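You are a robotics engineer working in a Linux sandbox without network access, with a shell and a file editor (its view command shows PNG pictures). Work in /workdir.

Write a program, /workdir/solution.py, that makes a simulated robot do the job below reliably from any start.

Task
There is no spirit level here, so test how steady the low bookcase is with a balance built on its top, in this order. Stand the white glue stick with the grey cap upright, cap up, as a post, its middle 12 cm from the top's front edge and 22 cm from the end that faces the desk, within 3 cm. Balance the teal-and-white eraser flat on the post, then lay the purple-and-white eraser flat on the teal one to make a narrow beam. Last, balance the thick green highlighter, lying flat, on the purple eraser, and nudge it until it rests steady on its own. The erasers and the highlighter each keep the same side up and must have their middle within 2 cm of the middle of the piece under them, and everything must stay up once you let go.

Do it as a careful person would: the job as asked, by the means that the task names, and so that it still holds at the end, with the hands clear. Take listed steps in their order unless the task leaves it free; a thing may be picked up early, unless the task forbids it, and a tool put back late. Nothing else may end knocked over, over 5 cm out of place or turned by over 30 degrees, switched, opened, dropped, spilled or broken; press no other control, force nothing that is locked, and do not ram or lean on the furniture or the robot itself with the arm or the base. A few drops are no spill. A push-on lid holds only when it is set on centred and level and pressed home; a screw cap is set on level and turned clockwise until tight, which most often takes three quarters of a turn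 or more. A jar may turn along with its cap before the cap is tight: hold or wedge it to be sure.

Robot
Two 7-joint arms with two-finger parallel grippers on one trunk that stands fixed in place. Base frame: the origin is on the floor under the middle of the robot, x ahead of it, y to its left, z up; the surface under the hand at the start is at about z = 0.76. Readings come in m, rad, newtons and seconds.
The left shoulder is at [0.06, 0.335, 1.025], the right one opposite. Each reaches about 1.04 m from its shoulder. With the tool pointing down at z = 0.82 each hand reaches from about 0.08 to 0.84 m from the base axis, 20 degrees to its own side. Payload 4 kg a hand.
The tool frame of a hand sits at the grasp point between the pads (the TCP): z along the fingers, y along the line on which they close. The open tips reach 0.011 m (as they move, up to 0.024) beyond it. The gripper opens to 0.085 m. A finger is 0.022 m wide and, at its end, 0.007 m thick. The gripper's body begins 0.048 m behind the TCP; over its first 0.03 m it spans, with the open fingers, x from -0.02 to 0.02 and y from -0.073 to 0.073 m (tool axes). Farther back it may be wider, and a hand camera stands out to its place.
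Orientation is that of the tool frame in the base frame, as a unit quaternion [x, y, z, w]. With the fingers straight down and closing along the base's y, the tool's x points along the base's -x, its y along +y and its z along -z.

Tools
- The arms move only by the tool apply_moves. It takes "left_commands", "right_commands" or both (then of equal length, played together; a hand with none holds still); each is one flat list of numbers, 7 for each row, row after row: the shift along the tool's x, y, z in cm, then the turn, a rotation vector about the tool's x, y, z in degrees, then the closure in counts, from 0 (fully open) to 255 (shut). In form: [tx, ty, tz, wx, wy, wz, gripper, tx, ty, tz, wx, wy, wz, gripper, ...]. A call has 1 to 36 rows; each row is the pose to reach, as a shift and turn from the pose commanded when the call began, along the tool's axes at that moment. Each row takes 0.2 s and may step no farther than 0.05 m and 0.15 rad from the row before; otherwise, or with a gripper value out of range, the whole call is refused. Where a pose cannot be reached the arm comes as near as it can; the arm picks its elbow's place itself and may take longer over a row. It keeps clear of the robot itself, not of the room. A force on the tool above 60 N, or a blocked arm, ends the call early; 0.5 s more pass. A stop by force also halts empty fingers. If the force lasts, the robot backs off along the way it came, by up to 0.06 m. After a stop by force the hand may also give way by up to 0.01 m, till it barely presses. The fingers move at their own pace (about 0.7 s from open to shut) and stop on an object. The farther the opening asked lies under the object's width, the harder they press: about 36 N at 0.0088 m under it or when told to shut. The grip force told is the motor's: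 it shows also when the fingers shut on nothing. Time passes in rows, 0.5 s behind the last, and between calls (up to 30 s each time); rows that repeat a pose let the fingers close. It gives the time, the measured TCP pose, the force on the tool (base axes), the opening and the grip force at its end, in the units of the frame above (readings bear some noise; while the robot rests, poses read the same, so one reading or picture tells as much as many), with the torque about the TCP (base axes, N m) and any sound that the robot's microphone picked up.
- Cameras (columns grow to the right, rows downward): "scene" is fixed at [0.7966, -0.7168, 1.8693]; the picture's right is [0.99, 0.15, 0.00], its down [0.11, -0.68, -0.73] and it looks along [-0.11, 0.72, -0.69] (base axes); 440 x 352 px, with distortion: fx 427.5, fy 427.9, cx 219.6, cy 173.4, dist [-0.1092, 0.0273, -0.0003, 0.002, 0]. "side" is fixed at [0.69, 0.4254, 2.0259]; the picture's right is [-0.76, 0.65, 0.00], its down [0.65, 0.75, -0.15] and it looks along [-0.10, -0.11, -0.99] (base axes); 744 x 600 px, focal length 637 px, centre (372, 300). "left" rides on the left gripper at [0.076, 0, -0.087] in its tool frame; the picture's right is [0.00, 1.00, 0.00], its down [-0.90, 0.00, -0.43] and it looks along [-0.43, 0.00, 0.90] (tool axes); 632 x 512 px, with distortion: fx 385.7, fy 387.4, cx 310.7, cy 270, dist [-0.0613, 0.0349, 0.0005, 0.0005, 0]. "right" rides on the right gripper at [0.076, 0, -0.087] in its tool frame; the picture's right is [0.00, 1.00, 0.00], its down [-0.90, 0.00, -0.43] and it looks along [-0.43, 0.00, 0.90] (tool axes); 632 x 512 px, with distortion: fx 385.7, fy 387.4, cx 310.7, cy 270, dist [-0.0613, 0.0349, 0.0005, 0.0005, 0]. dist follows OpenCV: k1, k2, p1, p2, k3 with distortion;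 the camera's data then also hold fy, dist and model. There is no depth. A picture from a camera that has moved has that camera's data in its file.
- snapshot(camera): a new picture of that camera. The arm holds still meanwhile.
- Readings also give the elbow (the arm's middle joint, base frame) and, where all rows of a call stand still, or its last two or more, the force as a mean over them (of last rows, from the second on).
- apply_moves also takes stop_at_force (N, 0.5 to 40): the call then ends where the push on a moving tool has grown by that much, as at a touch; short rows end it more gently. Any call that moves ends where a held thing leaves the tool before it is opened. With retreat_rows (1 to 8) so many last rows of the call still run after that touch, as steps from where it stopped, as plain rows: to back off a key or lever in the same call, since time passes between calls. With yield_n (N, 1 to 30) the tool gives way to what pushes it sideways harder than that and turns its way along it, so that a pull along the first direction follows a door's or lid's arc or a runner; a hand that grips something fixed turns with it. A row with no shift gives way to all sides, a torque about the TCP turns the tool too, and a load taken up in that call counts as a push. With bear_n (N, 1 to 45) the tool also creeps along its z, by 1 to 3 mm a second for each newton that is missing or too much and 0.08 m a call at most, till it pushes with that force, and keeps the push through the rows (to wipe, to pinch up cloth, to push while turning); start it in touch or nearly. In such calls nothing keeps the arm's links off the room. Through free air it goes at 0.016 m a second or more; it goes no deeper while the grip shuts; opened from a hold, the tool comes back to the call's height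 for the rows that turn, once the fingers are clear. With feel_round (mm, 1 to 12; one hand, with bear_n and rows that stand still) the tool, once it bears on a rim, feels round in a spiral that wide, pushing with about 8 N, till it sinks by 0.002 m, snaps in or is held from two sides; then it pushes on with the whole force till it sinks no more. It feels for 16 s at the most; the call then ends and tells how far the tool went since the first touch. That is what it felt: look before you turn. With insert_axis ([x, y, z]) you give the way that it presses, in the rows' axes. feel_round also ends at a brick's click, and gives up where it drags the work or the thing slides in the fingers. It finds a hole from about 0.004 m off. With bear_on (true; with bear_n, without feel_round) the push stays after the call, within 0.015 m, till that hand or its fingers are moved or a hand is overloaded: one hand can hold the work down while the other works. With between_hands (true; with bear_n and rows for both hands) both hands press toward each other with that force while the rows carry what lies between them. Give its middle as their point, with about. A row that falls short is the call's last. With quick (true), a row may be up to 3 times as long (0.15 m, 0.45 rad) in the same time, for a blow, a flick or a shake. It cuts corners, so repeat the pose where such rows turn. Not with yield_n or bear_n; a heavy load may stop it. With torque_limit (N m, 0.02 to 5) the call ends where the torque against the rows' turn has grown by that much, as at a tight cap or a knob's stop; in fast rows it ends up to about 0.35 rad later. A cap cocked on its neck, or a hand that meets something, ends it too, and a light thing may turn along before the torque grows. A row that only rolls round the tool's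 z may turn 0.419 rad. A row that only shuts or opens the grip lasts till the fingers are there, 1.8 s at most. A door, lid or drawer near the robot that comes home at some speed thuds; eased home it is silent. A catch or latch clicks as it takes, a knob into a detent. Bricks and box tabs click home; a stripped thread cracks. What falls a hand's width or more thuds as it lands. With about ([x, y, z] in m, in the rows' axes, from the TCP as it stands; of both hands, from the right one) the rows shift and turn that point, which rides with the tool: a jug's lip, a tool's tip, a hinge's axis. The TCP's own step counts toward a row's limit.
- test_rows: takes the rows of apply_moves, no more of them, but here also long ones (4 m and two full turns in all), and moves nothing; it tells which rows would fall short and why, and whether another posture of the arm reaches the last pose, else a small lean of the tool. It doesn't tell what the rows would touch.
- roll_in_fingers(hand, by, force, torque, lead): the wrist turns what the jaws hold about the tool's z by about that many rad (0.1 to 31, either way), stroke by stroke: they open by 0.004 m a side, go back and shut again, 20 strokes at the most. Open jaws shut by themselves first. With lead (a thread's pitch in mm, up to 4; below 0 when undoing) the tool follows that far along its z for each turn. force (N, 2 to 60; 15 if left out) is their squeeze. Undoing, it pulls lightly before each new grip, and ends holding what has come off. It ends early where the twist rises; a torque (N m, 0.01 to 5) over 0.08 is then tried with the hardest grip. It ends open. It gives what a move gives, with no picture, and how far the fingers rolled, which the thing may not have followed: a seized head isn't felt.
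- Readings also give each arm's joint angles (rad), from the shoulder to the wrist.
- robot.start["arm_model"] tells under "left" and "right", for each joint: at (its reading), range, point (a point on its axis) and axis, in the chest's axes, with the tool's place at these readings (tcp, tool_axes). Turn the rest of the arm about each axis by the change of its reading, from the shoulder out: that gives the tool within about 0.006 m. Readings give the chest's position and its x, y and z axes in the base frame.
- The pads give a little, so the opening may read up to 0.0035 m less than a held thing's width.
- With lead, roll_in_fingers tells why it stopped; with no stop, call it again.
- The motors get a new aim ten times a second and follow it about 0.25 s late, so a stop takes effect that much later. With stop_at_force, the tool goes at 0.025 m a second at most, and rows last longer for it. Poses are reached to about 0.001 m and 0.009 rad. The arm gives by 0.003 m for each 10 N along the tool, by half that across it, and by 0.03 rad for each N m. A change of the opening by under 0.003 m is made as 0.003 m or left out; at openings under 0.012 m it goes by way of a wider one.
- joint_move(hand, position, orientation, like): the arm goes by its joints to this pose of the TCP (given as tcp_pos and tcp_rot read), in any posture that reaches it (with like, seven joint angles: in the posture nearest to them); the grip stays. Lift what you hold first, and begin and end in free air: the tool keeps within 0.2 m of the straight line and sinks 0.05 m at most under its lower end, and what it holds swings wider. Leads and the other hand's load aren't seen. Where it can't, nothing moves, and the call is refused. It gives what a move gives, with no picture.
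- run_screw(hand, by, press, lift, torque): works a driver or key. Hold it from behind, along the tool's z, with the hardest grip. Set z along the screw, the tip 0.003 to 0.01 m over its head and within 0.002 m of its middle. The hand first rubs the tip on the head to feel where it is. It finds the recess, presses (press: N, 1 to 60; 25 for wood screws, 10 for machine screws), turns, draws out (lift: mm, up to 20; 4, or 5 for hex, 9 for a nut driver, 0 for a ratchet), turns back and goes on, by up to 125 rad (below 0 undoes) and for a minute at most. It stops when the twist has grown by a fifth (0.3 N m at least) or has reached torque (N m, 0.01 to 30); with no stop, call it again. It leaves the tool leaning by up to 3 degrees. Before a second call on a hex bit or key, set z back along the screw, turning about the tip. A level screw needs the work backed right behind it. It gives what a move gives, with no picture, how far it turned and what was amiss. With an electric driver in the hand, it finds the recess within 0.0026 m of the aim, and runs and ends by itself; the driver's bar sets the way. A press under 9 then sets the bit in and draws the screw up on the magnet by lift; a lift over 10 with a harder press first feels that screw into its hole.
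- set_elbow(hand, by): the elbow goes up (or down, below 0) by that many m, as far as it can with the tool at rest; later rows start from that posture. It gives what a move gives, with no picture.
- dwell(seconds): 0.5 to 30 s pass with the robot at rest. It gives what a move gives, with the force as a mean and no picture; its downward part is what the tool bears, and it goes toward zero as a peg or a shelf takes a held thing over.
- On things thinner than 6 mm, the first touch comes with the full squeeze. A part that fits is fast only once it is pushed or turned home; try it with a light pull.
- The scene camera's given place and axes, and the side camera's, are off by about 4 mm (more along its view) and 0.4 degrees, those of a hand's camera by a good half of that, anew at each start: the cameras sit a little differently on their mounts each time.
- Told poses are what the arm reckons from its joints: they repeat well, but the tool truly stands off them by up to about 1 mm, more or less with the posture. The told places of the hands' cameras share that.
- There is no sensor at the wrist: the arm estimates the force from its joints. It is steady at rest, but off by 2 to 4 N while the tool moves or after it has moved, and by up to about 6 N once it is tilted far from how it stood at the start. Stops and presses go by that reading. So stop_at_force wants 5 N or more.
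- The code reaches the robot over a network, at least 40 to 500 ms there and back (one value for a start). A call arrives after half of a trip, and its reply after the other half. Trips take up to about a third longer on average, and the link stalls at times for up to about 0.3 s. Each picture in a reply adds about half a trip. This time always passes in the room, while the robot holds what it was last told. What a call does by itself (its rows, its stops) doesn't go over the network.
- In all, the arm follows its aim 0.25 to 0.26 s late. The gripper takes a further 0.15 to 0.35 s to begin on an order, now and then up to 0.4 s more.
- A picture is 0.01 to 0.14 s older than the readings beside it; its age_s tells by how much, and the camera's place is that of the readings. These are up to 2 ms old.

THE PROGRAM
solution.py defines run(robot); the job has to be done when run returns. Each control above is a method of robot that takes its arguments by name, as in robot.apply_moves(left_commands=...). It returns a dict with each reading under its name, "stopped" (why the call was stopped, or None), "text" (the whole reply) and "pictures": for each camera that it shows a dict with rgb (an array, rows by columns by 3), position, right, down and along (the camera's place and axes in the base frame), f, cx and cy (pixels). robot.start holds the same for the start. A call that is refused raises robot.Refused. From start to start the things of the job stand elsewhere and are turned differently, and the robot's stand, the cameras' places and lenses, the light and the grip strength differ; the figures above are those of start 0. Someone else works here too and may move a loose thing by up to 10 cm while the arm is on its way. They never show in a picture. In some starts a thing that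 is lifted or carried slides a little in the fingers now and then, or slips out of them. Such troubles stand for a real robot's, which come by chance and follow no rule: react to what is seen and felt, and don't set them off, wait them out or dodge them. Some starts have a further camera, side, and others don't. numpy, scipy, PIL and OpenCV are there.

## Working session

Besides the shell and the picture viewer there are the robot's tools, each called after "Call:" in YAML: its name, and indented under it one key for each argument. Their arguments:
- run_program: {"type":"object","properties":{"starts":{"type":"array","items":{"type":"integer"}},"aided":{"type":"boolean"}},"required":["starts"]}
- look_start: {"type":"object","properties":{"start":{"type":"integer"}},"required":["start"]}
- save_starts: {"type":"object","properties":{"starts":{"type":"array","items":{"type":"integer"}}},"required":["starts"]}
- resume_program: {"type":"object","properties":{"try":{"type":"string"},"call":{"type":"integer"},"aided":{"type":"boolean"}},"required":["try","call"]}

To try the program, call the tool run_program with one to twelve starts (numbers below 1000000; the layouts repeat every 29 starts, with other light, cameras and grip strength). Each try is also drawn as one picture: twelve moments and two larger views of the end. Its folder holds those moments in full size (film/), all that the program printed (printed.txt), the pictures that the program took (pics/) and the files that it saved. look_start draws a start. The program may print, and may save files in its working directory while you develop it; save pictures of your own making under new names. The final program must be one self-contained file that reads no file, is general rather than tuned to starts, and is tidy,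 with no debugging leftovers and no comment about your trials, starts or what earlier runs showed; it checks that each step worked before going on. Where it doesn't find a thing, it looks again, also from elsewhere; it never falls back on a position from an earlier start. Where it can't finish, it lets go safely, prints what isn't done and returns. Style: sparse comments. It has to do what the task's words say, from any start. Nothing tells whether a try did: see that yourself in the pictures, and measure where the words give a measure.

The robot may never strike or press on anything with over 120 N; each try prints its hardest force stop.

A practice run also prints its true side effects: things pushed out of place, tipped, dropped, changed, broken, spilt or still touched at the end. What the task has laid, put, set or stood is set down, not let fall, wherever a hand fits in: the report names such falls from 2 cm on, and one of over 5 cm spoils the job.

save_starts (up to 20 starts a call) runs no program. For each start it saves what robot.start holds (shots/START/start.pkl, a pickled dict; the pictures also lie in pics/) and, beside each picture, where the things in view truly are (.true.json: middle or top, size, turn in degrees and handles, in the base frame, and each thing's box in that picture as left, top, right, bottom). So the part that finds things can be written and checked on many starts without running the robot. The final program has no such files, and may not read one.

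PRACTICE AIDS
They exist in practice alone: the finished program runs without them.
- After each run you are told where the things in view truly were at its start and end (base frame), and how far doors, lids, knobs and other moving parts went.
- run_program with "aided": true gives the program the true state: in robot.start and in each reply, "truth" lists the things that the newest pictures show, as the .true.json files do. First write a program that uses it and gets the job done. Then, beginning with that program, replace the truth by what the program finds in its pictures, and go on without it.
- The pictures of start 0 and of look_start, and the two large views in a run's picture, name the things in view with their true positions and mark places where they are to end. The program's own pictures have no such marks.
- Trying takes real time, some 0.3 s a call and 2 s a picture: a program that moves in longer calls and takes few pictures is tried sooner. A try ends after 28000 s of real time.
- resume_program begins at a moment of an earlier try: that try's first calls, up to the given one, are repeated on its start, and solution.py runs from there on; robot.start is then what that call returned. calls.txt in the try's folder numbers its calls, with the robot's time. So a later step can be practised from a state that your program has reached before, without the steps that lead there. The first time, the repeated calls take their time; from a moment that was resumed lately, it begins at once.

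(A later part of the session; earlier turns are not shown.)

```bash
cd /workdir && sed -n 1,420p core.py
```

```text
"""Builds the balance on the low bookcase with the left arm, guided by its hand camera."""
import copy
import heapq
import itertools

import cv2
import numpy as np
from scipy import ndimage, optimize
from scipy.spatial.transform import Rotation as Rot

rad = np.radians
norm = np.linalg.norm
UP = np.array([0.0, 0.0, 1.0])
FROM_FRONT, FROM_END = 0.12, 0.22
SHOULDER = np.array([0.06, 0.335, 1.025])
UPPER_ARM, FOREARM, HAND, REACH = 0.4208, 0.3143, 0.31, 0.72
FULL_GAP, SQUEEZE = 0.0853, 0.005
ROLL_TRAVEL = 0.9  # diameters of finger travel for each radian that a round piece rolls under the pads
TRAVEL_HEIGHT, CARRY_HEIGHT, TIP_HEIGHT = 0.19, 0.02, 0.0025
OTHER, WOOD, DESK, DARK, PALE, TEAL, PURPLE, GREEN = range(8)


class Trouble(Exception):
    """A step did not work out; it may be tried again."""


# Geometry

def heading(angle):
    return np.array([np.cos(angle), np.sin(angle), 0.0])


def bearing(vector):
    return np.arctan2(vector[1], vector[0])


def wrapped(angle):
    return (angle + np.pi) % (2 * np.pi) - np.pi


def turn(vector):
    return Rot.from_rotvec(vector).as_matrix()


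def aligning(first, second):
    """The shortest turn from one direction to another."""
    axis = np.cross(first, second)
    return turn(axis / (norm(axis) + 1e-12) * np.arctan2(norm(axis), first @ second))


def apart(first, second):
    """The level distance between points."""
    return norm((first - second)[..., :2], axis=-1)


def lattice(origin, first, second, counts):
    i, j = np.meshgrid(np.arange(counts[0]), np.arange(counts[1]), indexing="ij")
    return origin + i[..., None] * first + j[..., None] * second


class Pose:
    def __init__(self, pos, rot):
        self.pos, self.rot = np.array(pos, float), np.array(rot, float)

    def __call__(self, points):
        return self.pos + np.asarray(points) @ self.rot.T

    def __mul__(self, other):
        return Pose(self(other.pos), self.rot @ other.rot)

    def inverse(self):
        return Pose(-self.pos @ self.rot, self.rot.T)

    def shifted(self, by):
        return Pose(self.pos + by, self.rot)

    def at_height(self, z):
        return Pose([*self.pos[:2], z], self.rot)

    def turned(self, vector, about):
        return Pose(about + turn(vector) @ (self.pos - about), turn(vector) @ self.rot)

    def rolled(self, angle):
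        return Pose(self.pos, self.rot @ turn([angle, 0, 0]))

    def turn_to(self, other):
        return Rot.from_matrix(other.rot @ self.rot.T).as_rotvec()

    def is_near(self, other, distance, angle):
        return norm(other.pos - self.pos) < distance and norm(self.turn_to(other)) < angle

    def way_to(self, other, step, swing):
        """Evenly spaced poses on the straight way to the other pose."""
        shift, spin = other.pos - self.pos, self.turn_to(other)
        count = int(np.ceil(max(norm(shift) / step, norm(spin) / swing, 1)))
        return [Pose(self.pos + shift * k / count, turn(spin * k / count) @ self.rot) for k in range(1, count + 1)]


def tool_axes(azimuth, tilt, roll=0.0):
    """Fingers leaning from straight down towards the azimuth; without roll the jaws are level, the camera on top."""
    z = np.sin(tilt) * heading(azimuth) - np.cos(tilt) * UP
    x = np.cos(tilt) * heading(azimuth) + np.sin(tilt) * UP
    axes = np.column_stack([x, heading(azimuth - np.pi / 2), z])
    return axes @ turn(roll * UP) if roll else axes


def tool_angles(rot):
    azimuth, tilt = bearing(rot[:, 2]), np.arccos(np.clip(-rot[2, 2], -1, 1))
    return np.array([azimuth, tilt, bearing(rot[:, 0] @ tool_axes(azimuth, tilt))])


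def outward_at(point):
    return bearing(point - SHOULDER)


def fingertip(gap):
    """How far the tips reach beyond the TCP at this opening."""
    return np.sqrt(0.05716**2 - (gap / 2 - 0.0049) ** 2) - 0.03203


def lowest_edge(gap):
    """Midway between the corners of the pads that hang lowest on a leaning hand, in the tool frame."""
    return np.array([-0.011, 0, fingertip(gap)])


def hand_boxes(gap):
    """Pads, fingers, links, wrist, connector and camera: least and most x, |y| and z in the tool frame."""
    g, tip = gap / 2, fingertip(gap)
    return np.array([[(-0.011, g, tip - 0.038), (0.011, g + 0.008, tip)],
                     [(-0.012, g, tip - 0.04), (0.012, g + 0.02, tip - 0.012)],
                     [(-0.02, 0, -0.08), (0.02, max(g + 0.034, 0.06), tip - 0.038)],
                     [(-0.045, 0, -0.33), (0.045, 0.045, -0.07)],
                     [(-0.062, 0, -0.15), (0, 0.025, -0.09)],
                     [(0.04, 0, -0.15), (0.108, 0.03, -0.075)]])


def hand_corners(tool, gap):
    """The eight corners of each of the hand's boxes."""
    boxes = hand_boxes(gap)
    boxes[:, 0, 1] = -boxes[:, 1, 1]
    return tool(boxes[:, list(itertools.product((0, 1), repeat=3)), range(3)])


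def box_distance(points, low, high):
    return norm(np.maximum(np.maximum(low - points, points - high), 0), axis=-1)


def arm_strain(tool):
    """A cost for bringing the elbow-up arm near full stretch, a straight wrist or the end of a roll joint."""
    line = tool([0, 0, -HAND]) - SHOULDER
    reach = norm(line)
    if not 0.25 < reach < REACH:
        return np.inf
    slope = np.arcsin(line[2] / reach) - np.arccos((reach**2 + FOREARM**2 - UPPER_ARM**2) / (2 * reach * FOREARM))
    wrist = tool_axes(bearing(line), np.pi / 2 + slope).T @ tool.rot
    bend, roll = np.arccos(min(wrist[2, 2], 1)), max(abs(bearing(wrist[2])), abs(bearing(-wrist[:, 2])))
    if bend < 0.12 or roll > 2.6:
        return np.inf
    return 10 * max(0, reach - 0.67) + 3 * max(0, 0.35 - bend) + max(0, roll - 2)


def ranked(options, extra):
    """Yields (cost, option) pairs from the cheapest on; the `extra` cost is worked out only where it matters."""
    heap = [(cost, n, False, option) for n, (cost, option) in enumerate(options)]
    heapq.heapify(heap)
    while heap:
        cost, n, complete, option = heapq.heappop(heap)
        if complete:
            yield cost, option
        elif (total := cost + extra(option)) < np.inf:
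            heapq.heappush(heap, (total, n, True, option))


def cheapest(options, extra):
    return next(ranked(options, extra), (np.inf, None))


# Pictures

def chroma(rgb):
    log = np.log(rgb + 6)
    return log[..., 0] - log[..., 1], log[..., 2] - log[..., 1]


def across(tangents, outward):
    normals = np.c_[-tangents[:, 1], tangents[:, 0]]
    normals /= norm(normals, axis=1)[:, None] + 1e-12
    return normals * np.sign((normals * outward).sum(1))[:, None]


class View:
    """A picture of the hand camera, with the tool's pose and opening at that moment."""

    def __init__(self, picture, tool, gap):
        self.tool, self.gap = tool, gap
        self.rgb = np.asarray(picture["rgb"], np.float32)
        self.focal = np.array([picture["f"], picture.get("fy", picture["f"])])
        self.middle = np.array([picture["cx"], picture["cy"]])
        self.dist = np.array(picture.get("dist", np.zeros(5)), float)
        axes = np.column_stack([picture[k] for k in ("right", "down", "along")])
        self.told = self.camera = Pose(picture["position"], Rot.from_matrix(axes).as_matrix())

    def mask_fingers(self):
        self.open = np.ones(self.rgb.shape[:2], np.uint8)
        g, tip = self.gap / 2, fingertip(self.gap)
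        pad = [(0.0117, g - 0.0005, tip + 0.001), (0.0117, g + 0.009, tip + 0.001), (0.012, g + 0.015, tip - 0.012),
               (0.0117, g - 0.0005, tip - 0.039), (0.013, g + 0.021, tip - 0.039)]
        links = [(0.016, g + 0.001, tip - 0.038), (0.016, g + 0.034, tip - 0.036),
                 (0.021, g + 0.001, tip - 0.044), (0.021, 0.005, -0.07), (0.021, 0.075, -0.06)]
        for part, side in itertools.product((pad, links), (1, -1)):
            self.mask(self.tool([(s * x, side * y, z) for x, y, z in part for s in (1, -1)]))

    def mask(self, corners):
        pixels = np.round(np.clip(self.project(corners), -3000, 3000)).astype(np.int32)
        cv2.fillConvexPoly(self.open, cv2.convexHull(pixels), 0)

    def without(self, bodies):
        view = copy.copy(self)
        view.open = self.open.copy()
        for corners in bodies:
            view.mask(corners)
        return view

    def classify(self, wood):
        """Colour classes, taken relative to the top's wood so that the colour cast drops out."""
        smooth = cv2.GaussianBlur(self.rgb, (0, 0), 0.7)
        u, v = chroma(smooth)
        u, v = u - wood[0], v - wood[1]
        light, paleness = smooth.max(-1), v - u
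        brown = np.float32((paleness > -0.25) & (paleness < 0.39))
        sheen = cv2.blur(paleness * brown, (71, 71)) / (cv2.blur(brown, (71, 71)) + 1e-3)
        level = np.median(light[brown > 0]) if brown.sum() > 2000 else 140
        self.label = np.select(
            [(u < -0.75) & (v > 0.17), (u < -0.55) & (v <= 0.17), (v > 0.6) & (u > -0.35), light < 0.4 * level,
             paleness > np.clip(sheen + 0.2, 0.24, 0.39), (v < -0.3) & (light > level), brown > 0],
            [TEAL, GREEN, PURPLE, DARK, PALE, DESK, WOOD], OTHER).astype(np.uint8)

    def project(self, points):
        p = (points - self.camera.pos) @ self.camera.rot
        depth = np.maximum(p[..., 2], 1e-3)
        x, y = p[..., 0] / depth, p[..., 1] / depth
        k1, k2, p1, p2 = self.dist[:4]
        r2 = np.minimum(x * x + y * y, 1.5)
        k = 1 + k1 * r2 + k2 * r2 * r2
        u = x * k + 2 * p1 * x * y + p2 * (r2 + 2 * x * x)
        v = y * k + p1 * (r2 + 2 * y * y) + 2 * p2 * x * y
        return np.stack([u, v], -1) * self.focal + self.middle

    def on_plane(self, pixels, z):
        flat = (np.asarray(pixels, float).reshape(-1, 1, 2) - self.middle) / self.focal
        flat = cv2.undistortPoints(flat, np.eye(3), self.dist).reshape(-1, 2)
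        rays = np.c_[flat, np.ones(len(flat))] @ self.camera.rot.T
        return self.camera.pos + rays * ((z - self.camera.pos[2]) / np.minimum(rays[:, 2], -1e-3))[:, None]

    @staticmethod
    def sample(image, pixels):
        where = np.clip(pixels, -9, 9999).astype(np.float32)
        mode = cv2.INTER_NEAREST if image.dtype == np.uint8 else cv2.INTER_LINEAR
        values = cv2.remap(image, where.reshape(-1, where.shape[-2], 2), None, mode)
        return values.reshape(where.shape[:-1] + image.shape[2:])

    def shows(self, pixels):
        return self.sample(self.open, pixels) > 0

    def edges(self, pixels, normals, reach, inside=None):
        """The offset of the best colour step along each normal, with the class `inside` behind it if given."""
        steps = np.arange(-reach - 3, reach + 3.1, 0.5)
        lines = pixels[:, None] + steps[None, :, None] * normals[:, None]
        slope = norm(ndimage.gaussian_filter1d(self.sample(self.rgb, lines), 1.3, axis=1, order=1), axis=2)
        before, here, after = slope[:, 4:-6], slope[:, 5:-5], slope[:, 6:-4]
        merit = here * ((here >= before) & (here >= after) & (here > 2))
        if inside is not None:
            seen, same = self.shows(lines), self.sample(self.label, lines) == inside[:, None]
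            pale_on_pale = 0.1 * (inside == PALE)[:, None] * (here > 5)
            merit *= (seen[:, :-10] & seen[:, 9:-1] & same[:, :-10]) * np.where(same[:, 10:], pale_on_pale, 1)
        best = np.arange(len(pixels)), merit.argmax(1)
        bend = np.maximum(2 * here[best] - before[best] - after[best], 1e-6)
        found = merit[best] > 0
        return np.where(found, steps[5:-5][best[1]] + 0.25 * (after[best] - before[best]) / bend, 0), found


class Camera:
    """What holds for all pictures: the camera's seat on the hand, its true mounting and the wood's colour."""

    def __init__(self, views):
        seats = [view.tool.inverse() * view.told for view in views]
        self.seat = Pose(np.mean([seat.pos for seat in seats], axis=0),
                         Rot.from_matrix([seat.rot for seat in seats]).mean().as_matrix())
        u, v = chroma(np.array([cv2.blur(view.rgb, (3, 3))[::4, ::4] for view in views]))
        brown = (u > 0.15) & (u < 0.55) & (v > -0.75) & (v < -0.3)
        if brown.mean() < 0.02:
            raise Trouble("the bookcase is not in view")
        self.wood = np.median(u[brown]), np.median(v[brown])
        self.mount = self.mount_from_pads(views)

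    def prepare(self, view):
        view.tool, view.camera = view.told * self.seat.inverse(), view.told * self.mount
        view.mask_fingers()
        view.classify(self.wood)
        return view

    def mount_from_pads(self, views):
        """Corrects the told camera pose by where the light upper faces of the finger pads show."""
        view = copy.copy(views[0])
        view.rgb, view.camera = np.median([v.rgb for v in views], axis=0), self.seat
        inner, outer = view.gap / 2 + 0.0013, view.gap / 2 + 0.00635
        back, front = fingertip(view.gap) - 0.0378, fingertip(view.gap) - 0.00385
        borders = []
        for s in (1, -1):
            for z in np.linspace(back, front, 14)[1:-1]:
                borders += [(0.011, s * inner, z, 0, -s, 0), (0.011, s * outer, z, 0, s, 0)]
            for y in np.linspace(inner, outer, 9)[2:-2]:
                borders += [(0.011, s * y, back, 0, 0, -1), (0.011, s * y, front, 0, 0, 1)]
        points, outward = np.hsplit(np.array(borders), 2)
        shifts = np.stack(np.meshgrid(*[np.arange(-0.009, 0.0091, 0.0006)] * 3), -1).reshape(-1, 1, 3)
        light = np.log(view.rgb.sum(-1) + 20)
        within, without = (view.sample(light, view.project((points + s * outward)[outward[:, 2] <= 0] - shifts))
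                           for s in (-0.0007, 0.0007))
        contrast = np.clip(within - without, -0.4, 0.4).mean(1)
        x = np.r_[shifts[contrast.argmax(), 0] @ self.seat.rot, 0, 0, 0]

        def seen(x, points):
            view.camera = self.seat * Pose(x[:3], turn(x[3:]))
            return view.project(points)

        def misfit(x):
            errors = ((seen(x, points) - pixels) * normals).sum(1) - offsets
            return np.r_[errors[found] / 0.25, x[:3] / 0.0025, x[3:] / 0.004]

        for reach in (3, 2, 2):
            pixels = seen(x, points)
            normals = across(seen(x, points + 1e-4 * np.cross(outward, [1, 0, 0])) - pixels,
                             seen(x, points + 1e-4 * outward) - pixels)
            offsets, found = view.edges(pixels, normals, reach)
            x = optimize.least_squares(misfit, x, loss="soft_l1", x_scale=0.002).x
        return Pose(x[:3], turn(x[3:]))


# The bookcase

def grain_match(views, points):
    """How well the wood grain of the views agrees when they are laid onto these points."""
    maps = []
    for view in views:
        pixels = view.project(points)
        valid = cv2.erode(np.float32(view.shows(pixels) & (view.sample(view.label, pixels) == WOOD)), np.ones((3, 3)))
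        light = np.log(view.sample(view.rgb, pixels).sum(-1) + 20) * valid
        fine, coarse = (cv2.GaussianBlur(light, (0, 0), blur) / (cv2.GaussianBlur(valid, (0, 0), blur) + 1e-6)
                        for blur in (0.7, 3))
        grain = (fine - coarse) * valid
        maps.append(grain / np.sqrt(cv2.blur(grain * grain, (11, 11)) + 2e-5))
    return sum(a * b for a, b in itertools.combinations(maps, 2))


def best_span(places, scores):
    """The stretch of a line over which the scores add up to most: that sum and the two ends."""
    sums, bins = np.histogram(places, 1000, (-1.5, 1.5), weights=scores)
    total = np.r_[0, np.cumsum(sums)]
    last = (total - np.minimum.accumulate(total)).argmax()
    first = last - total[last::-1].argmin()
    return total[last] - total[first], bins[first], bins[last]


def labels_at(views, points):
    """Each view's class at these points, and whether it sees them at all."""
    pixels = [view.project(points) for view in views]
    seen = np.array([view.shows(p) for view, p in zip(views, pixels)])
    return np.array([view.sample(view.label, p) for view, p in zip(views, pixels)]) * seen, seen


def dark_at(views, points):
    labels, seen = labels_at(views, points)
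    return ((labels == DARK) | ~seen).all(0) & (seen.sum(0) > 1)


class Top:
    """The bookcase's top, measured from its front corner by the desk, and what is fixed on and behind it."""

    def __init__(self, views):
        self.find_height(views)
        cell = 0.002
        points = lattice(np.array([0.25, -0.8, self.z]), [cell, 0, 0], [0, cell, 0], (500, 900))
        labels, _ = labels_at(views, points)
        wood = (labels == WOOD).sum(0)
        match = np.clip(grain_match(views, points) / np.maximum(wood * (wood - 1) / 2, 1), -1, 1)
        desk = points[(labels == DESK).any(0)]
        if (wood > 1).sum() * cell**2 < 0.05 or len(desk) * cell**2 < 0.005:
            raise Trouble("the bookcase's top or the desk is not in view")
        typical = np.percentile(cv2.blur(match, (15, 15))[wood > 1], 85)
        self.find_outline(views, points[wood > 1], match[wood > 1] - 0.3 * typical, desk)
        if self.depth < 1.5 * FROM_FRONT or self.length < 1.5 * FROM_END:
            raise Trouble("the outline of the bookcase's top is not clear")
        self.fixtures = np.vstack([*self.fan_and_cords(views, points), self.plugs(views)])

    def find_height(self, views):
        """Sweeps a level plane through the views; the grain agrees where it meets the top."""
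        wood = [np.argwhere(view.label * view.open == WOOD)[::50, ::-1] for view in views]
        spots = [view.on_plane(pixels, view.camera.pos[2] - 0.4) for view, pixels in zip(views, wood) if len(pixels)]
        low, high = np.percentile(np.vstack(spots)[:, :2], (3, 97), axis=0)
        heights = np.arange(0.6, min(view.tool.pos[2] for view in views) - 0.08, 0.004)
        for cell in (0.003, 0.0012):
            counts = np.clip((high - low) / cell, 20, 700).astype(int)
            self.z = max(heights, key=lambda z: grain_match(
                views, lattice(np.r_[low, z], [cell, 0, 0], [0, cell, 0], counts)).sum())
            heights = self.z + np.arange(-0.004, 0.0041, 0.0005)

    def find_outline(self, views, spots, scores, desk):
        """Takes the rectangle of wooden spots with the best total score, and then its edges from the colours."""
        def edge(outward, onward, rough):
            """Strength and place of the best colour step that all views share near a rough bound."""
            first, last = np.percentile(spots @ onward, (2, 98))
            start = self.z * UP + (rough - 0.04) * outward + first * onward
            points = lattice(start, 0.001 * outward, 0.004 * onward, (81, int((last - first) / 0.004) + 1))
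            strength = 0
            for view in views:
                pixels = view.project(points)
                colour, seen = np.log(view.sample(view.rgb, pixels) + 20), view.shows(pixels)
                step = norm(ndimage.gaussian_filter1d(colour, 1.5, axis=0, order=1), axis=2)[4:-4]
                on_wood = view.sample(view.label, pixels)[:-8] == WOOD
                strength += (np.tanh(step / 0.1) * (seen[:-8] & seen[8:] & on_wood)).sum(1)
```

```bash
cd /workdir && sed -n 420,800p core.py
```

```text
                strength += (np.tanh(step / 0.1) * (seen[:-8] & seen[8:] & on_wood)).sum(1)
            return strength.max(), rough - 0.036 + 0.001 * strength.argmax()

        rough = max(rad(np.arange(-40, 40.1)), key=lambda a: best_span(spots @ heading(a), scores)[0])
        for direction in (heading(rough), heading(rough + np.pi / 2)):
            _, low, high = best_span(spots @ direction, scores)
            within = (spots @ direction >= low) & (spots @ direction <= high)
            spots, scores = spots[within], scores[within]
        angle = max(rough + rad(np.arange(-5, 5.1, 0.25)), key=lambda a: edge(
            heading(a), heading(a + np.pi / 2), best_span(spots @ heading(a), scores)[2])[0])
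        inward, onward = heading(angle), heading(angle + np.pi / 2)
        onward *= np.sign(np.median(spots @ onward) - np.median(desk @ onward))
        (_, front, back), (_, end, far) = (best_span(spots @ direction, scores) for direction in (inward, onward))
        front, end = -edge(-inward, onward, -front)[1], -edge(-onward, inward, -end)[1]
        self.depth, self.length = edge(inward, onward, back)[1] - front, far - end
        self.axes, self.corner = np.array([inward, onward]), front * inward + end * onward

    def fan_and_cords(self, views, points):
        dark = dark_at(views, points) & self.holds(points, 0)
        solid = ndimage.binary_opening(ndimage.binary_closing(dark, iterations=4), iterations=6)
        yield points[dark & ~solid][::2] + 0.007 * UP
        parts, count = ndimage.label(solid)
        ring = np.array([heading(a) for a in rad(np.arange(0, 360, 5))])
        for n in range(count):
            middle, radius = cv2.minEnclosingCircle(np.float32(points[parts == n + 1][:, :2]))
            foot = np.r_[middle, self.z]
            for height, share in ((0.01, 1), (0.025, 1), (0.05, 0.8), (0.09, 0.5)):
                yield foot + height * UP + share * radius * ring
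            # The fan's head overhangs its foot.
            for a in rad(np.arange(-80, 50, 7)):
                yield foot + radius * (2.5 * UP + 1.42 * (np.sin(a) * UP + np.cos(a) * ring))

    def plugs(self, views):
        points = lattice(self.at(self.depth - 0.015, -0.05, 0.03), 0.006 * self.axes[1], 0.006 * UP, (140, 35))
        return points[ndimage.binary_dilation(dark_at(views, points))] - 0.02 * self.axes[0]

    def at(self, from_front, from_end, height=0.0):
        return self.corner + [from_front, from_end] @ self.axes + (self.z + height) * UP

    def measure(self, points):
        return np.moveaxis((points - self.corner) @ self.axes.T, -1, 0)

    def holds(self, points, margin):
        """Whether points lie over the top, at least `margin` from its front, back and desk end."""
        x, y = self.measure(points)
        return (x > margin) & (x < self.depth - margin) & (y > margin) & (y < self.length + 0.15)


# The pieces

class Piece:
    """A bar along its own x, made of coloured bands and perhaps lettered on its upper side, which is +z.

    Each band is a colour and a profile of (x, how much thinner than `size` on every side).
    The lettering is given as points on it and points on the blank surface beside it."""

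    def __init__(self, name, size, is_round, bands, lettering=None):
        self.name, self.size, self.is_round, self.lettering = name, np.array(size), is_round, lettering
        circle = np.array([heading(a)[:2] for a in np.linspace(0, 2 * np.pi, 32, endpoint=False)])
        ring = circle if is_round else np.array([(1, 1), (-1, 1), (-1, -1), (1, -1)])

        def rings(ring, profile):
            return np.vstack([np.c_[np.full(len(ring), x), ring * (self.size[1:] / 2 - less)] for x, less in profile])

        self.bands = [(colour, rings(ring, profile)) for colour, profile in bands]
        self.corners = np.vstack([corners for _, corners in self.bands])
        self.skin = rings(circle[::4] if is_round else np.sign(np.round(circle[::4])),
                          [(x, 0) for x in np.linspace(-0.5, 0.5, 15) * size[0]])

    def half_extent(self, rot, direction=UP):
        x, y, z = np.abs(direction @ rot) * self.size / 2
        return x + (np.hypot(y, z) if self.is_round else y + z)

    def bottom(self, pose):
        return pose.pos[2] - self.half_extent(pose.rot)

    def summit(self, pose):
        return pose.pos[2] + self.half_extent(pose.rot)

    def resting(self, pose, z):
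        return pose.at_height(z + self.half_extent(pose.rot))

    def levelled(self, rot):
        """The nearest attitude in which the piece rests on a level surface."""
        if self.is_round and not on_end(rot):
            leaning, true = rot[:, 0], heading(bearing(rot[:, 0]))
        else:
            axis = np.abs(rot[2]).argmax()
            leaning, true = rot[:, axis], UP * np.sign(rot[2, axis])
        return aligning(leaning, true) @ rot

    def upper_side(self, rot):
        """Where the side points that has to end up: the lettering, or else the cap."""
        return rot[:, 2 if self.lettering else 0]

    def is_right_way_up(self, rot, within):
        return self.upper_side(rot)[2] > np.cos(rad(within))

    def outline(self, view, pose):
        """Points on the visible borders of the bands, with their picture normals and inner colours."""
        eye = pose.inverse()(view.camera.pos)
        spacing = max(1.5, 0.002 * view.focal[0] / norm(eye))
        points, normals, colours = [], [], []
        for n, (colour, corners) in enumerate(self.bands):
            pixels = view.project(pose(corners))
            hull = cv2.convexHull(np.float32(pixels), returnPoints=False)[:, 0]
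            after = np.roll(hull, -1)
            sides = pixels[after] - pixels[hull]
            # Rims get more points than the long sides, which say nothing of a shift along the piece.
            density = np.where(corners[hull, 0] == corners[after, 0], 2, 0.65) if self.is_round else 1
            way = np.r_[0, np.cumsum(density * norm(sides, axis=1))]
            at = np.linspace(0, way[-1], int(np.clip(way[-1] / spacing, 6, 200)) + 2)[1:-1]
            k = np.clip(np.searchsorted(way, at) - 1, 0, len(hull) - 1)
            part = ((at - way[k]) / (np.diff(way)[k] + 1e-9))[:, None]
            border = (1 - part) * corners[hull[k]] + part * corners[after[k]]
            first, last = corners[0, 0], corners[-1, 0]
            hidden = (n > 0 and eye[0] < first) & (border[:, 0] < first + 1e-6)
            hidden |= (n < len(self.bands) - 1 and eye[0] > last) & (border[:, 0] > last - 1e-6)
            points.append(border[~hidden])
            normals.append(across(sides[k], pixels[hull[k]] - pixels.mean(0))[~hidden])
            colours.append(np.full(len(points[-1]), colour))
        return np.vstack(points), np.vstack(normals), np.concatenate(colours)

    def fit(self, views, guess, shift, swing, axes):
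        """Adjusts the guess to the edges seen; `shift` and `swing` are its doubts along the axes.

        Returns the pose and the share of its outline in view that the pictures bear out."""
        x = np.zeros(6)

        def pose_at(x):
            return Pose(guess.pos + axes @ (x[:3] * shift), turn(axes @ (x[3:] * swing)) @ guess.rot)

        def misfit(x):
            pose = pose_at(x)
            return np.concatenate([((v.project(pose(p)) - e) * n).sum(1) for v, p, n, e in matches])

        for reach in (8, 4, 2):
            matches, in_view = [], 0
            for view in views:
                points, normals, colours = self.outline(view, pose_at(x))
                pixels = view.project(pose_at(x)(points))
                offsets, found = view.edges(pixels, normals, reach, colours)
                in_view += (view.shows(pixels + 2 * normals) & view.shows(pixels - 2 * normals)).sum()
                matches.append((view, points[found], normals[found], (pixels + offsets[:, None] * normals)[found]))
            for scale in np.geomspace(reach, 0.7, 4):
                errors = misfit(x)
                slopes = np.column_stack([misfit(x + d) - errors for d in 0.01 * np.eye(6)]) / 0.01
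                weighted = slopes.T * 0.25 / (1 + (errors / scale) ** 2)
                x = x - np.linalg.solve(weighted @ slopes + np.eye(6), weighted @ errors + x)
        return pose_at(x), (np.abs(misfit(x)) < 1.5).sum() / max(in_view, 25)

    def fit_resting(self, views, guess):
        """Like fit, for a piece that rests level at the guess's height."""
        pose, support = self.fit(views, guess, (0.006, 0.006, 0.002), (0.004, 0.004, 0.15), np.eye(3))
        return Pose(pose.pos, self.levelled(pose.rot)).at_height(guess.pos[2]), support

    def fit_held(self, view, guess):
        """Like fit, for a piece between the jaws."""
        return self.fit([view], guess, (0.002, 0.001, 0.002), (0.005, 0.05, 0.02), view.tool.rot)

    def share_in(self, view, pose):
        return view.shows(view.project(pose(self.skin))).mean()

    def sign_of_lettering(self, views, pose):
        """Above zero if the lettering shows where the pose has it, below if it is missing, zero if out of sight."""
        signs = []
        for view in views:
            eye = pose.inverse()(view.camera.pos) - self.lettering[0].mean(0)
            pixels = [view.project(pose(points)) for points in self.lettering]
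            seen = [view.shows(p) for p in pixels]
            if norm(eye) < min(0.33, 3 * eye[2]) and abs(eye[1]) < 1.2 * eye[2] and min(map(np.mean, seen)) > 0.5:
                letters, blank = (view.sample(view.rgb, p)[s].mean(0) for p, s in zip(pixels, seen))
                hue = blank - blank.mean()
                signs.append(0.82 - letters @ hue / (blank @ hue + 1))
        return np.mean(signs) if signs else 0.0

    def by_lettering(self, views, pose):
        """The pose, rolled so that its upper side is where the lettering is."""
        if not self.lettering:
            return pose
        poses = [pose.rolled(a) for a in rad(np.arange(0, 360, 2 if self.is_round else 180))]
        signs = [self.sign_of_lettering(views, other) for other in poses]
        if max(signs) > 0:
            return poses[np.argmax(signs)]
        return poses[len(poses) // 2] if signs[0] < -0.08 else pose


def on_end(rot):
    return abs(rot[2, 0]) > 0.7


def eraser(name, colour):
    bands = [(PALE, [(-0.031, 0.0009), (-0.0298, 0.0003)]), (colour, [(-0.0298, 0), (0.0081, 0)]),
             (PALE, [(0.0081, 0.0003), (0.0298, 0.0003), (0.0308, 0.0009)])]
    lettering = [np.array([(x, y, 0.0058) for x in np.linspace(-0.024, 0.003, 28) for y in lines])
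                 for lines in ((-0.001, 0, 0.001), (-0.007, -0.006, 0.006, 0.007))]
    return Piece(name, (0.062, 0.0223, 0.0116), False, bands, lettering)


def highlighter():
    bands = [(PALE, [(-0.0612, 0.0012), (-0.0604, 0.0005), (-0.053, 0.0005)]),
             (GREEN, [(-0.053, 0.0005), (0.0162, 0.0005)]), (PALE, [(0.0162, 0.0003), (0.0188, 0.0003)]),
             (GREEN, [(0.0188, 0), (0.057, 0), (0.0612, 0.0028)])]
    lettering = [np.array([(x, y, 0.0079) for x in stretch for y in (-0.0018, -0.0011, -0.0004)])
                 for stretch in (np.r_[-0.025:-0.012:14j], np.r_[-0.041:-0.03:7j, -0.007:0.004:7j])]
    return Piece("highlighter", (0.122, 0.017, 0.017), True, bands, lettering)


def glue_stick():
    profile = [(-0.0485, 0.002), (-0.047, 0.0003), (0.0085, 0), (0.0455, 0), (0.0475, 0.001), (0.0485, 0.003)]
    return Piece("glue stick", (0.097, 0.0252, 0.0252), True, [(PALE, profile)])


GLUE, HIGHLIGHTER = glue_stick(), highlighter()
ORDER = [GLUE, eraser("teal eraser", TEAL), eraser("purple eraser", PURPLE), HIGHLIGHTER]


def resting_poses(piece, z):
    """The ways in which a piece can rest on a level surface at height z."""
    ways = [np.eye(3)] if piece.is_round else [np.eye(3), turn([np.pi / 2, 0, 0])]
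    rots = [turn(yaw * UP) @ way for way in ways for yaw in rad(np.arange(0, 360, 10))]
    if piece is GLUE:
        rots[18:] = [turn([0, -np.pi / 2, 0])]
    return [piece.resting(Pose([0, 0, 0], rot), z) for rot in rots]


def guesses(piece, view, top, z):
    """Rough places at height z over the top where the piece's colours and outline suit this view, best first."""
    colour, corners = max(piece.bands, key=lambda band: np.ptp(band[1][:, 0]))
    key = np.array([-0.03 if piece is GLUE else corners[:, 0].mean(), 0, 0])
    pixels = np.argwhere(cv2.erode(np.uint8(view.label * view.open == colour), np.ones((5, 5))))[:, ::-1]
    if not len(pixels):
        return []
    spots = view.on_plane(pixels, z + 0.012)
    keep = np.unique(np.round(spots[:, :2] / 0.0025) @ [1e4, 1], return_index=True)[1]
    keep = keep[top.holds(spots[keep], -0.01)]
    pixels, spots = pixels[keep], spots[keep]
    tiles = np.round(spots[:, :2] / 0.04) @ [1e4, 1]
    poses, best = resting_poses(piece, z), []
    for tile in np.unique(tiles):
        here = pixels[tiles == tile]
        margin = 0.0025 * view.focal[0] / norm(spots[tiles == tile][0] - view.camera.pos)
        scored = []
        for pose in poses:
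            places = view.on_plane(here, pose(key)[2]) - pose.rot @ key
            model = Pose(places.mean(0), pose.rot)
            points, normals, colours = (part[::3] for part in piece.outline(view, model))
            border = view.project(model(points)) - view.project(model(key)) + here[:, None]
            inner, outer = (view.sample(view.label, border + s * normals) == colours for s in (-margin, margin))
            seen = view.shows(border)
            score = (inner * (0.3 + ~outer) * seen).sum(1) / np.maximum(seen.sum(1), 0.8 * len(points))
            score *= top.holds(places, 0.004)
            scored.append((score.max(), Pose(places[score.argmax()], pose.rot)))
        best += [scored[-1]] * (piece is GLUE) + sorted(scored, key=lambda s: -s[0])[:2]
    return [pose for score, pose in sorted(best, key=lambda s: -s[0])[:8] if score > 0.4]


def cap_shade(views, pose):
    """How much darker the glue stick's +x end is than its body, as a log ratio."""
    shades, line = [], np.outer([0.014, 0.02, 0.026, -0.014, -0.02, -0.026], [1, 0, 0])
    for view in views:
        eye = pose.inverse()(view.camera.pos) * [0, 1, 1]
        pixels = view.project(pose(line + 0.012 * eye / norm(eye)))
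        if view.shows(pixels).all():
            light = np.log(view.sample(view.rgb, pixels).sum(-1) + 20)
            shades.append(np.median(light[3:]) - np.median(light[:3]))
    return np.median(shades) if shades else 0.0


def search(piece, views, top, z):
    """Where the piece rests at height z over the top according to these views, or None."""
    fits = [piece.fit_resting(views, guess) for view in views for guess in guesses(piece, view, top, z)]
    for pose, support in sorted(fits, key=lambda fit: -fit[1]):
        if support < 0.55:
            break
        if max(piece.share_in(view, pose) for view in views) < 0.8:
            continue
        if piece is not GLUE:
            return piece.by_lettering(views, pose)
        shade = cap_shade(views, pose)
        if abs(shade) > 0.12:
            return pose if shade > 0 else pose * Pose([0, 0, 0], turn(np.pi * UP))
    return None


# Planning

class Grasp:
    """A way to take a resting piece, or to stroke it. Jaws that come down askew square it up as they close."""

    def __init__(self, piece, pose, tool, opening, skew=0.0, stroke=None):
        self.piece, self.opening, self.skew, self.stroke = piece, min(opening, FULL_GAP), skew, stroke
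        self.width = 2 * piece.half_extent(pose.rot, tool.rot[:, 1])
        self.tilt = tool_angles(tool.rot)[1]
        self.held = tool.inverse() * pose
        self.tool = pose.inverse() * tool.turned(skew * UP, tool(lowest_edge(self.width)))
        self.seen = self.support = None

    def hang(self, rot):
        """How far the piece reaches below the TCP of a tool with these axes."""
        return -self.piece.bottom(Pose([0, 0, 0], rot) * self.held)


def grasps(piece, pose):
    """The grasps that suit a resting piece, each with a cost for being less than ideal."""
    if on_end(pose.rot):
        options = standing_grasps(piece, pose)
    else:
        options = lying_grasps(piece, pose)
    for cost, tool, skew in options:
        width = 2 * piece.half_extent(pose.rot, tool.rot[:, 1])
        askance = abs(wrapped(bearing(tool.rot[:, 2]) + skew - outward_at(pose.pos)))
        if width < FULL_GAP - 0.015 and askance < rad(110):
            for spare, extra in ((0.03, 0), (0.012, 0.5)):
                opening = (width + 0.03 * abs(np.sin(skew))) / np.cos(skew) + spare
                yield cost + extra + 0.3 * askance, Grasp(piece, pose, tool, opening, skew)


def standing_grasps(piece, pose):
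    for azimuth, tilt in itertools.product(outward_at(pose.pos) + rad(np.arange(-75, 76, 15)), rad([40, 50, 60])):
        rot = tool_axes(azimuth, tilt)
        yield abs(tilt - rad(45)), Pose(pose.pos + 0.003 * UP - 0.005 * rot[:, 2], rot), 0.0


def lying_grasps(piece, pose):
    for quarter, tilt in itertools.product(range(4), rad([40, 33, 50, 58, 25])):
        azimuth = bearing(pose.rot[:, 0]) + quarter * np.pi / 2
        rot = tool_axes(azimuth, tilt)
        edge = lowest_edge(2 * piece.half_extent(pose.rot, rot[:, 1]))
        if quarter % 2:
            options = [(ahead, 0) for ahead in (0, -0.004, -0.008)]
        else:
            options = [(share * piece.size[0], 0) for share in (0, -0.2, -0.38, 0.15, 0.32)]
            options += [(0, skew) for skew in rad([-42, -28, -14, 14, 28, 42])]
        for ahead, skew in options:
            tool = Pose(pose.pos + (ahead - 0.002) * heading(azimuth) - rot @ edge, rot)
            tool = tool.shifted((TIP_HEIGHT - piece.half_extent(pose.rot)) * UP)
            yield abs(tilt - rad(40)) + 40 * abs(ahead) + 2.5 * abs(skew), tool, skew


def detour(piece, pose):
    """A cost for the regrasps that a resting piece needs before it can go onto the balance.

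    A quarter turn in the hand works best on a side that faces the arm somewhat obliquely."""
    upper, inward = piece.upper_side(pose.rot), outward_at(pose.pos) + np.pi
    if upper[2] > 0.7 or piece is HIGHLIGHTER:
        return 0
    if upper[2] > -0.7:
        return 3 + 3 * abs(abs(wrapped(bearing(upper) - inward)) - 0.7)
    return 14 + 3 * abs(abs(wrapped(2 * (bearing(pose.rot[:, 1]) - inward))) / 2 - 0.7)


class Scene:
    """What is known of the top and the pieces, and which moves of the hand keep clear of them."""

    def __init__(self, top):
        self.top, self.where, self.built, self.hemmed_in = top, {}, 0, None
        self.chance, self.variety = np.random.default_rng(0), 0.0

    # The pieces' places

    def site(self):
        return self.top.at(FROM_FRONT, FROM_END)

    def set_top_height(self, z):
        self.where = {piece: pose.shifted((z - self.top.z) * UP) for piece, pose in self.where.items()}
        self.top.z = z

    def loose(self):
        return ORDER[self.built:]

    def missing(self):
        return [piece for piece in self.loose() if piece not in self.where]

    def without(self, pieces):
        scene = copy.copy(self)
        scene.where = {piece: pose for piece, pose in self.where.items() if piece not in pieces}
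        scene.built = min([self.built, *map(ORDER.index, pieces)])
        return scene

    def hiding(self, view, pieces):
```

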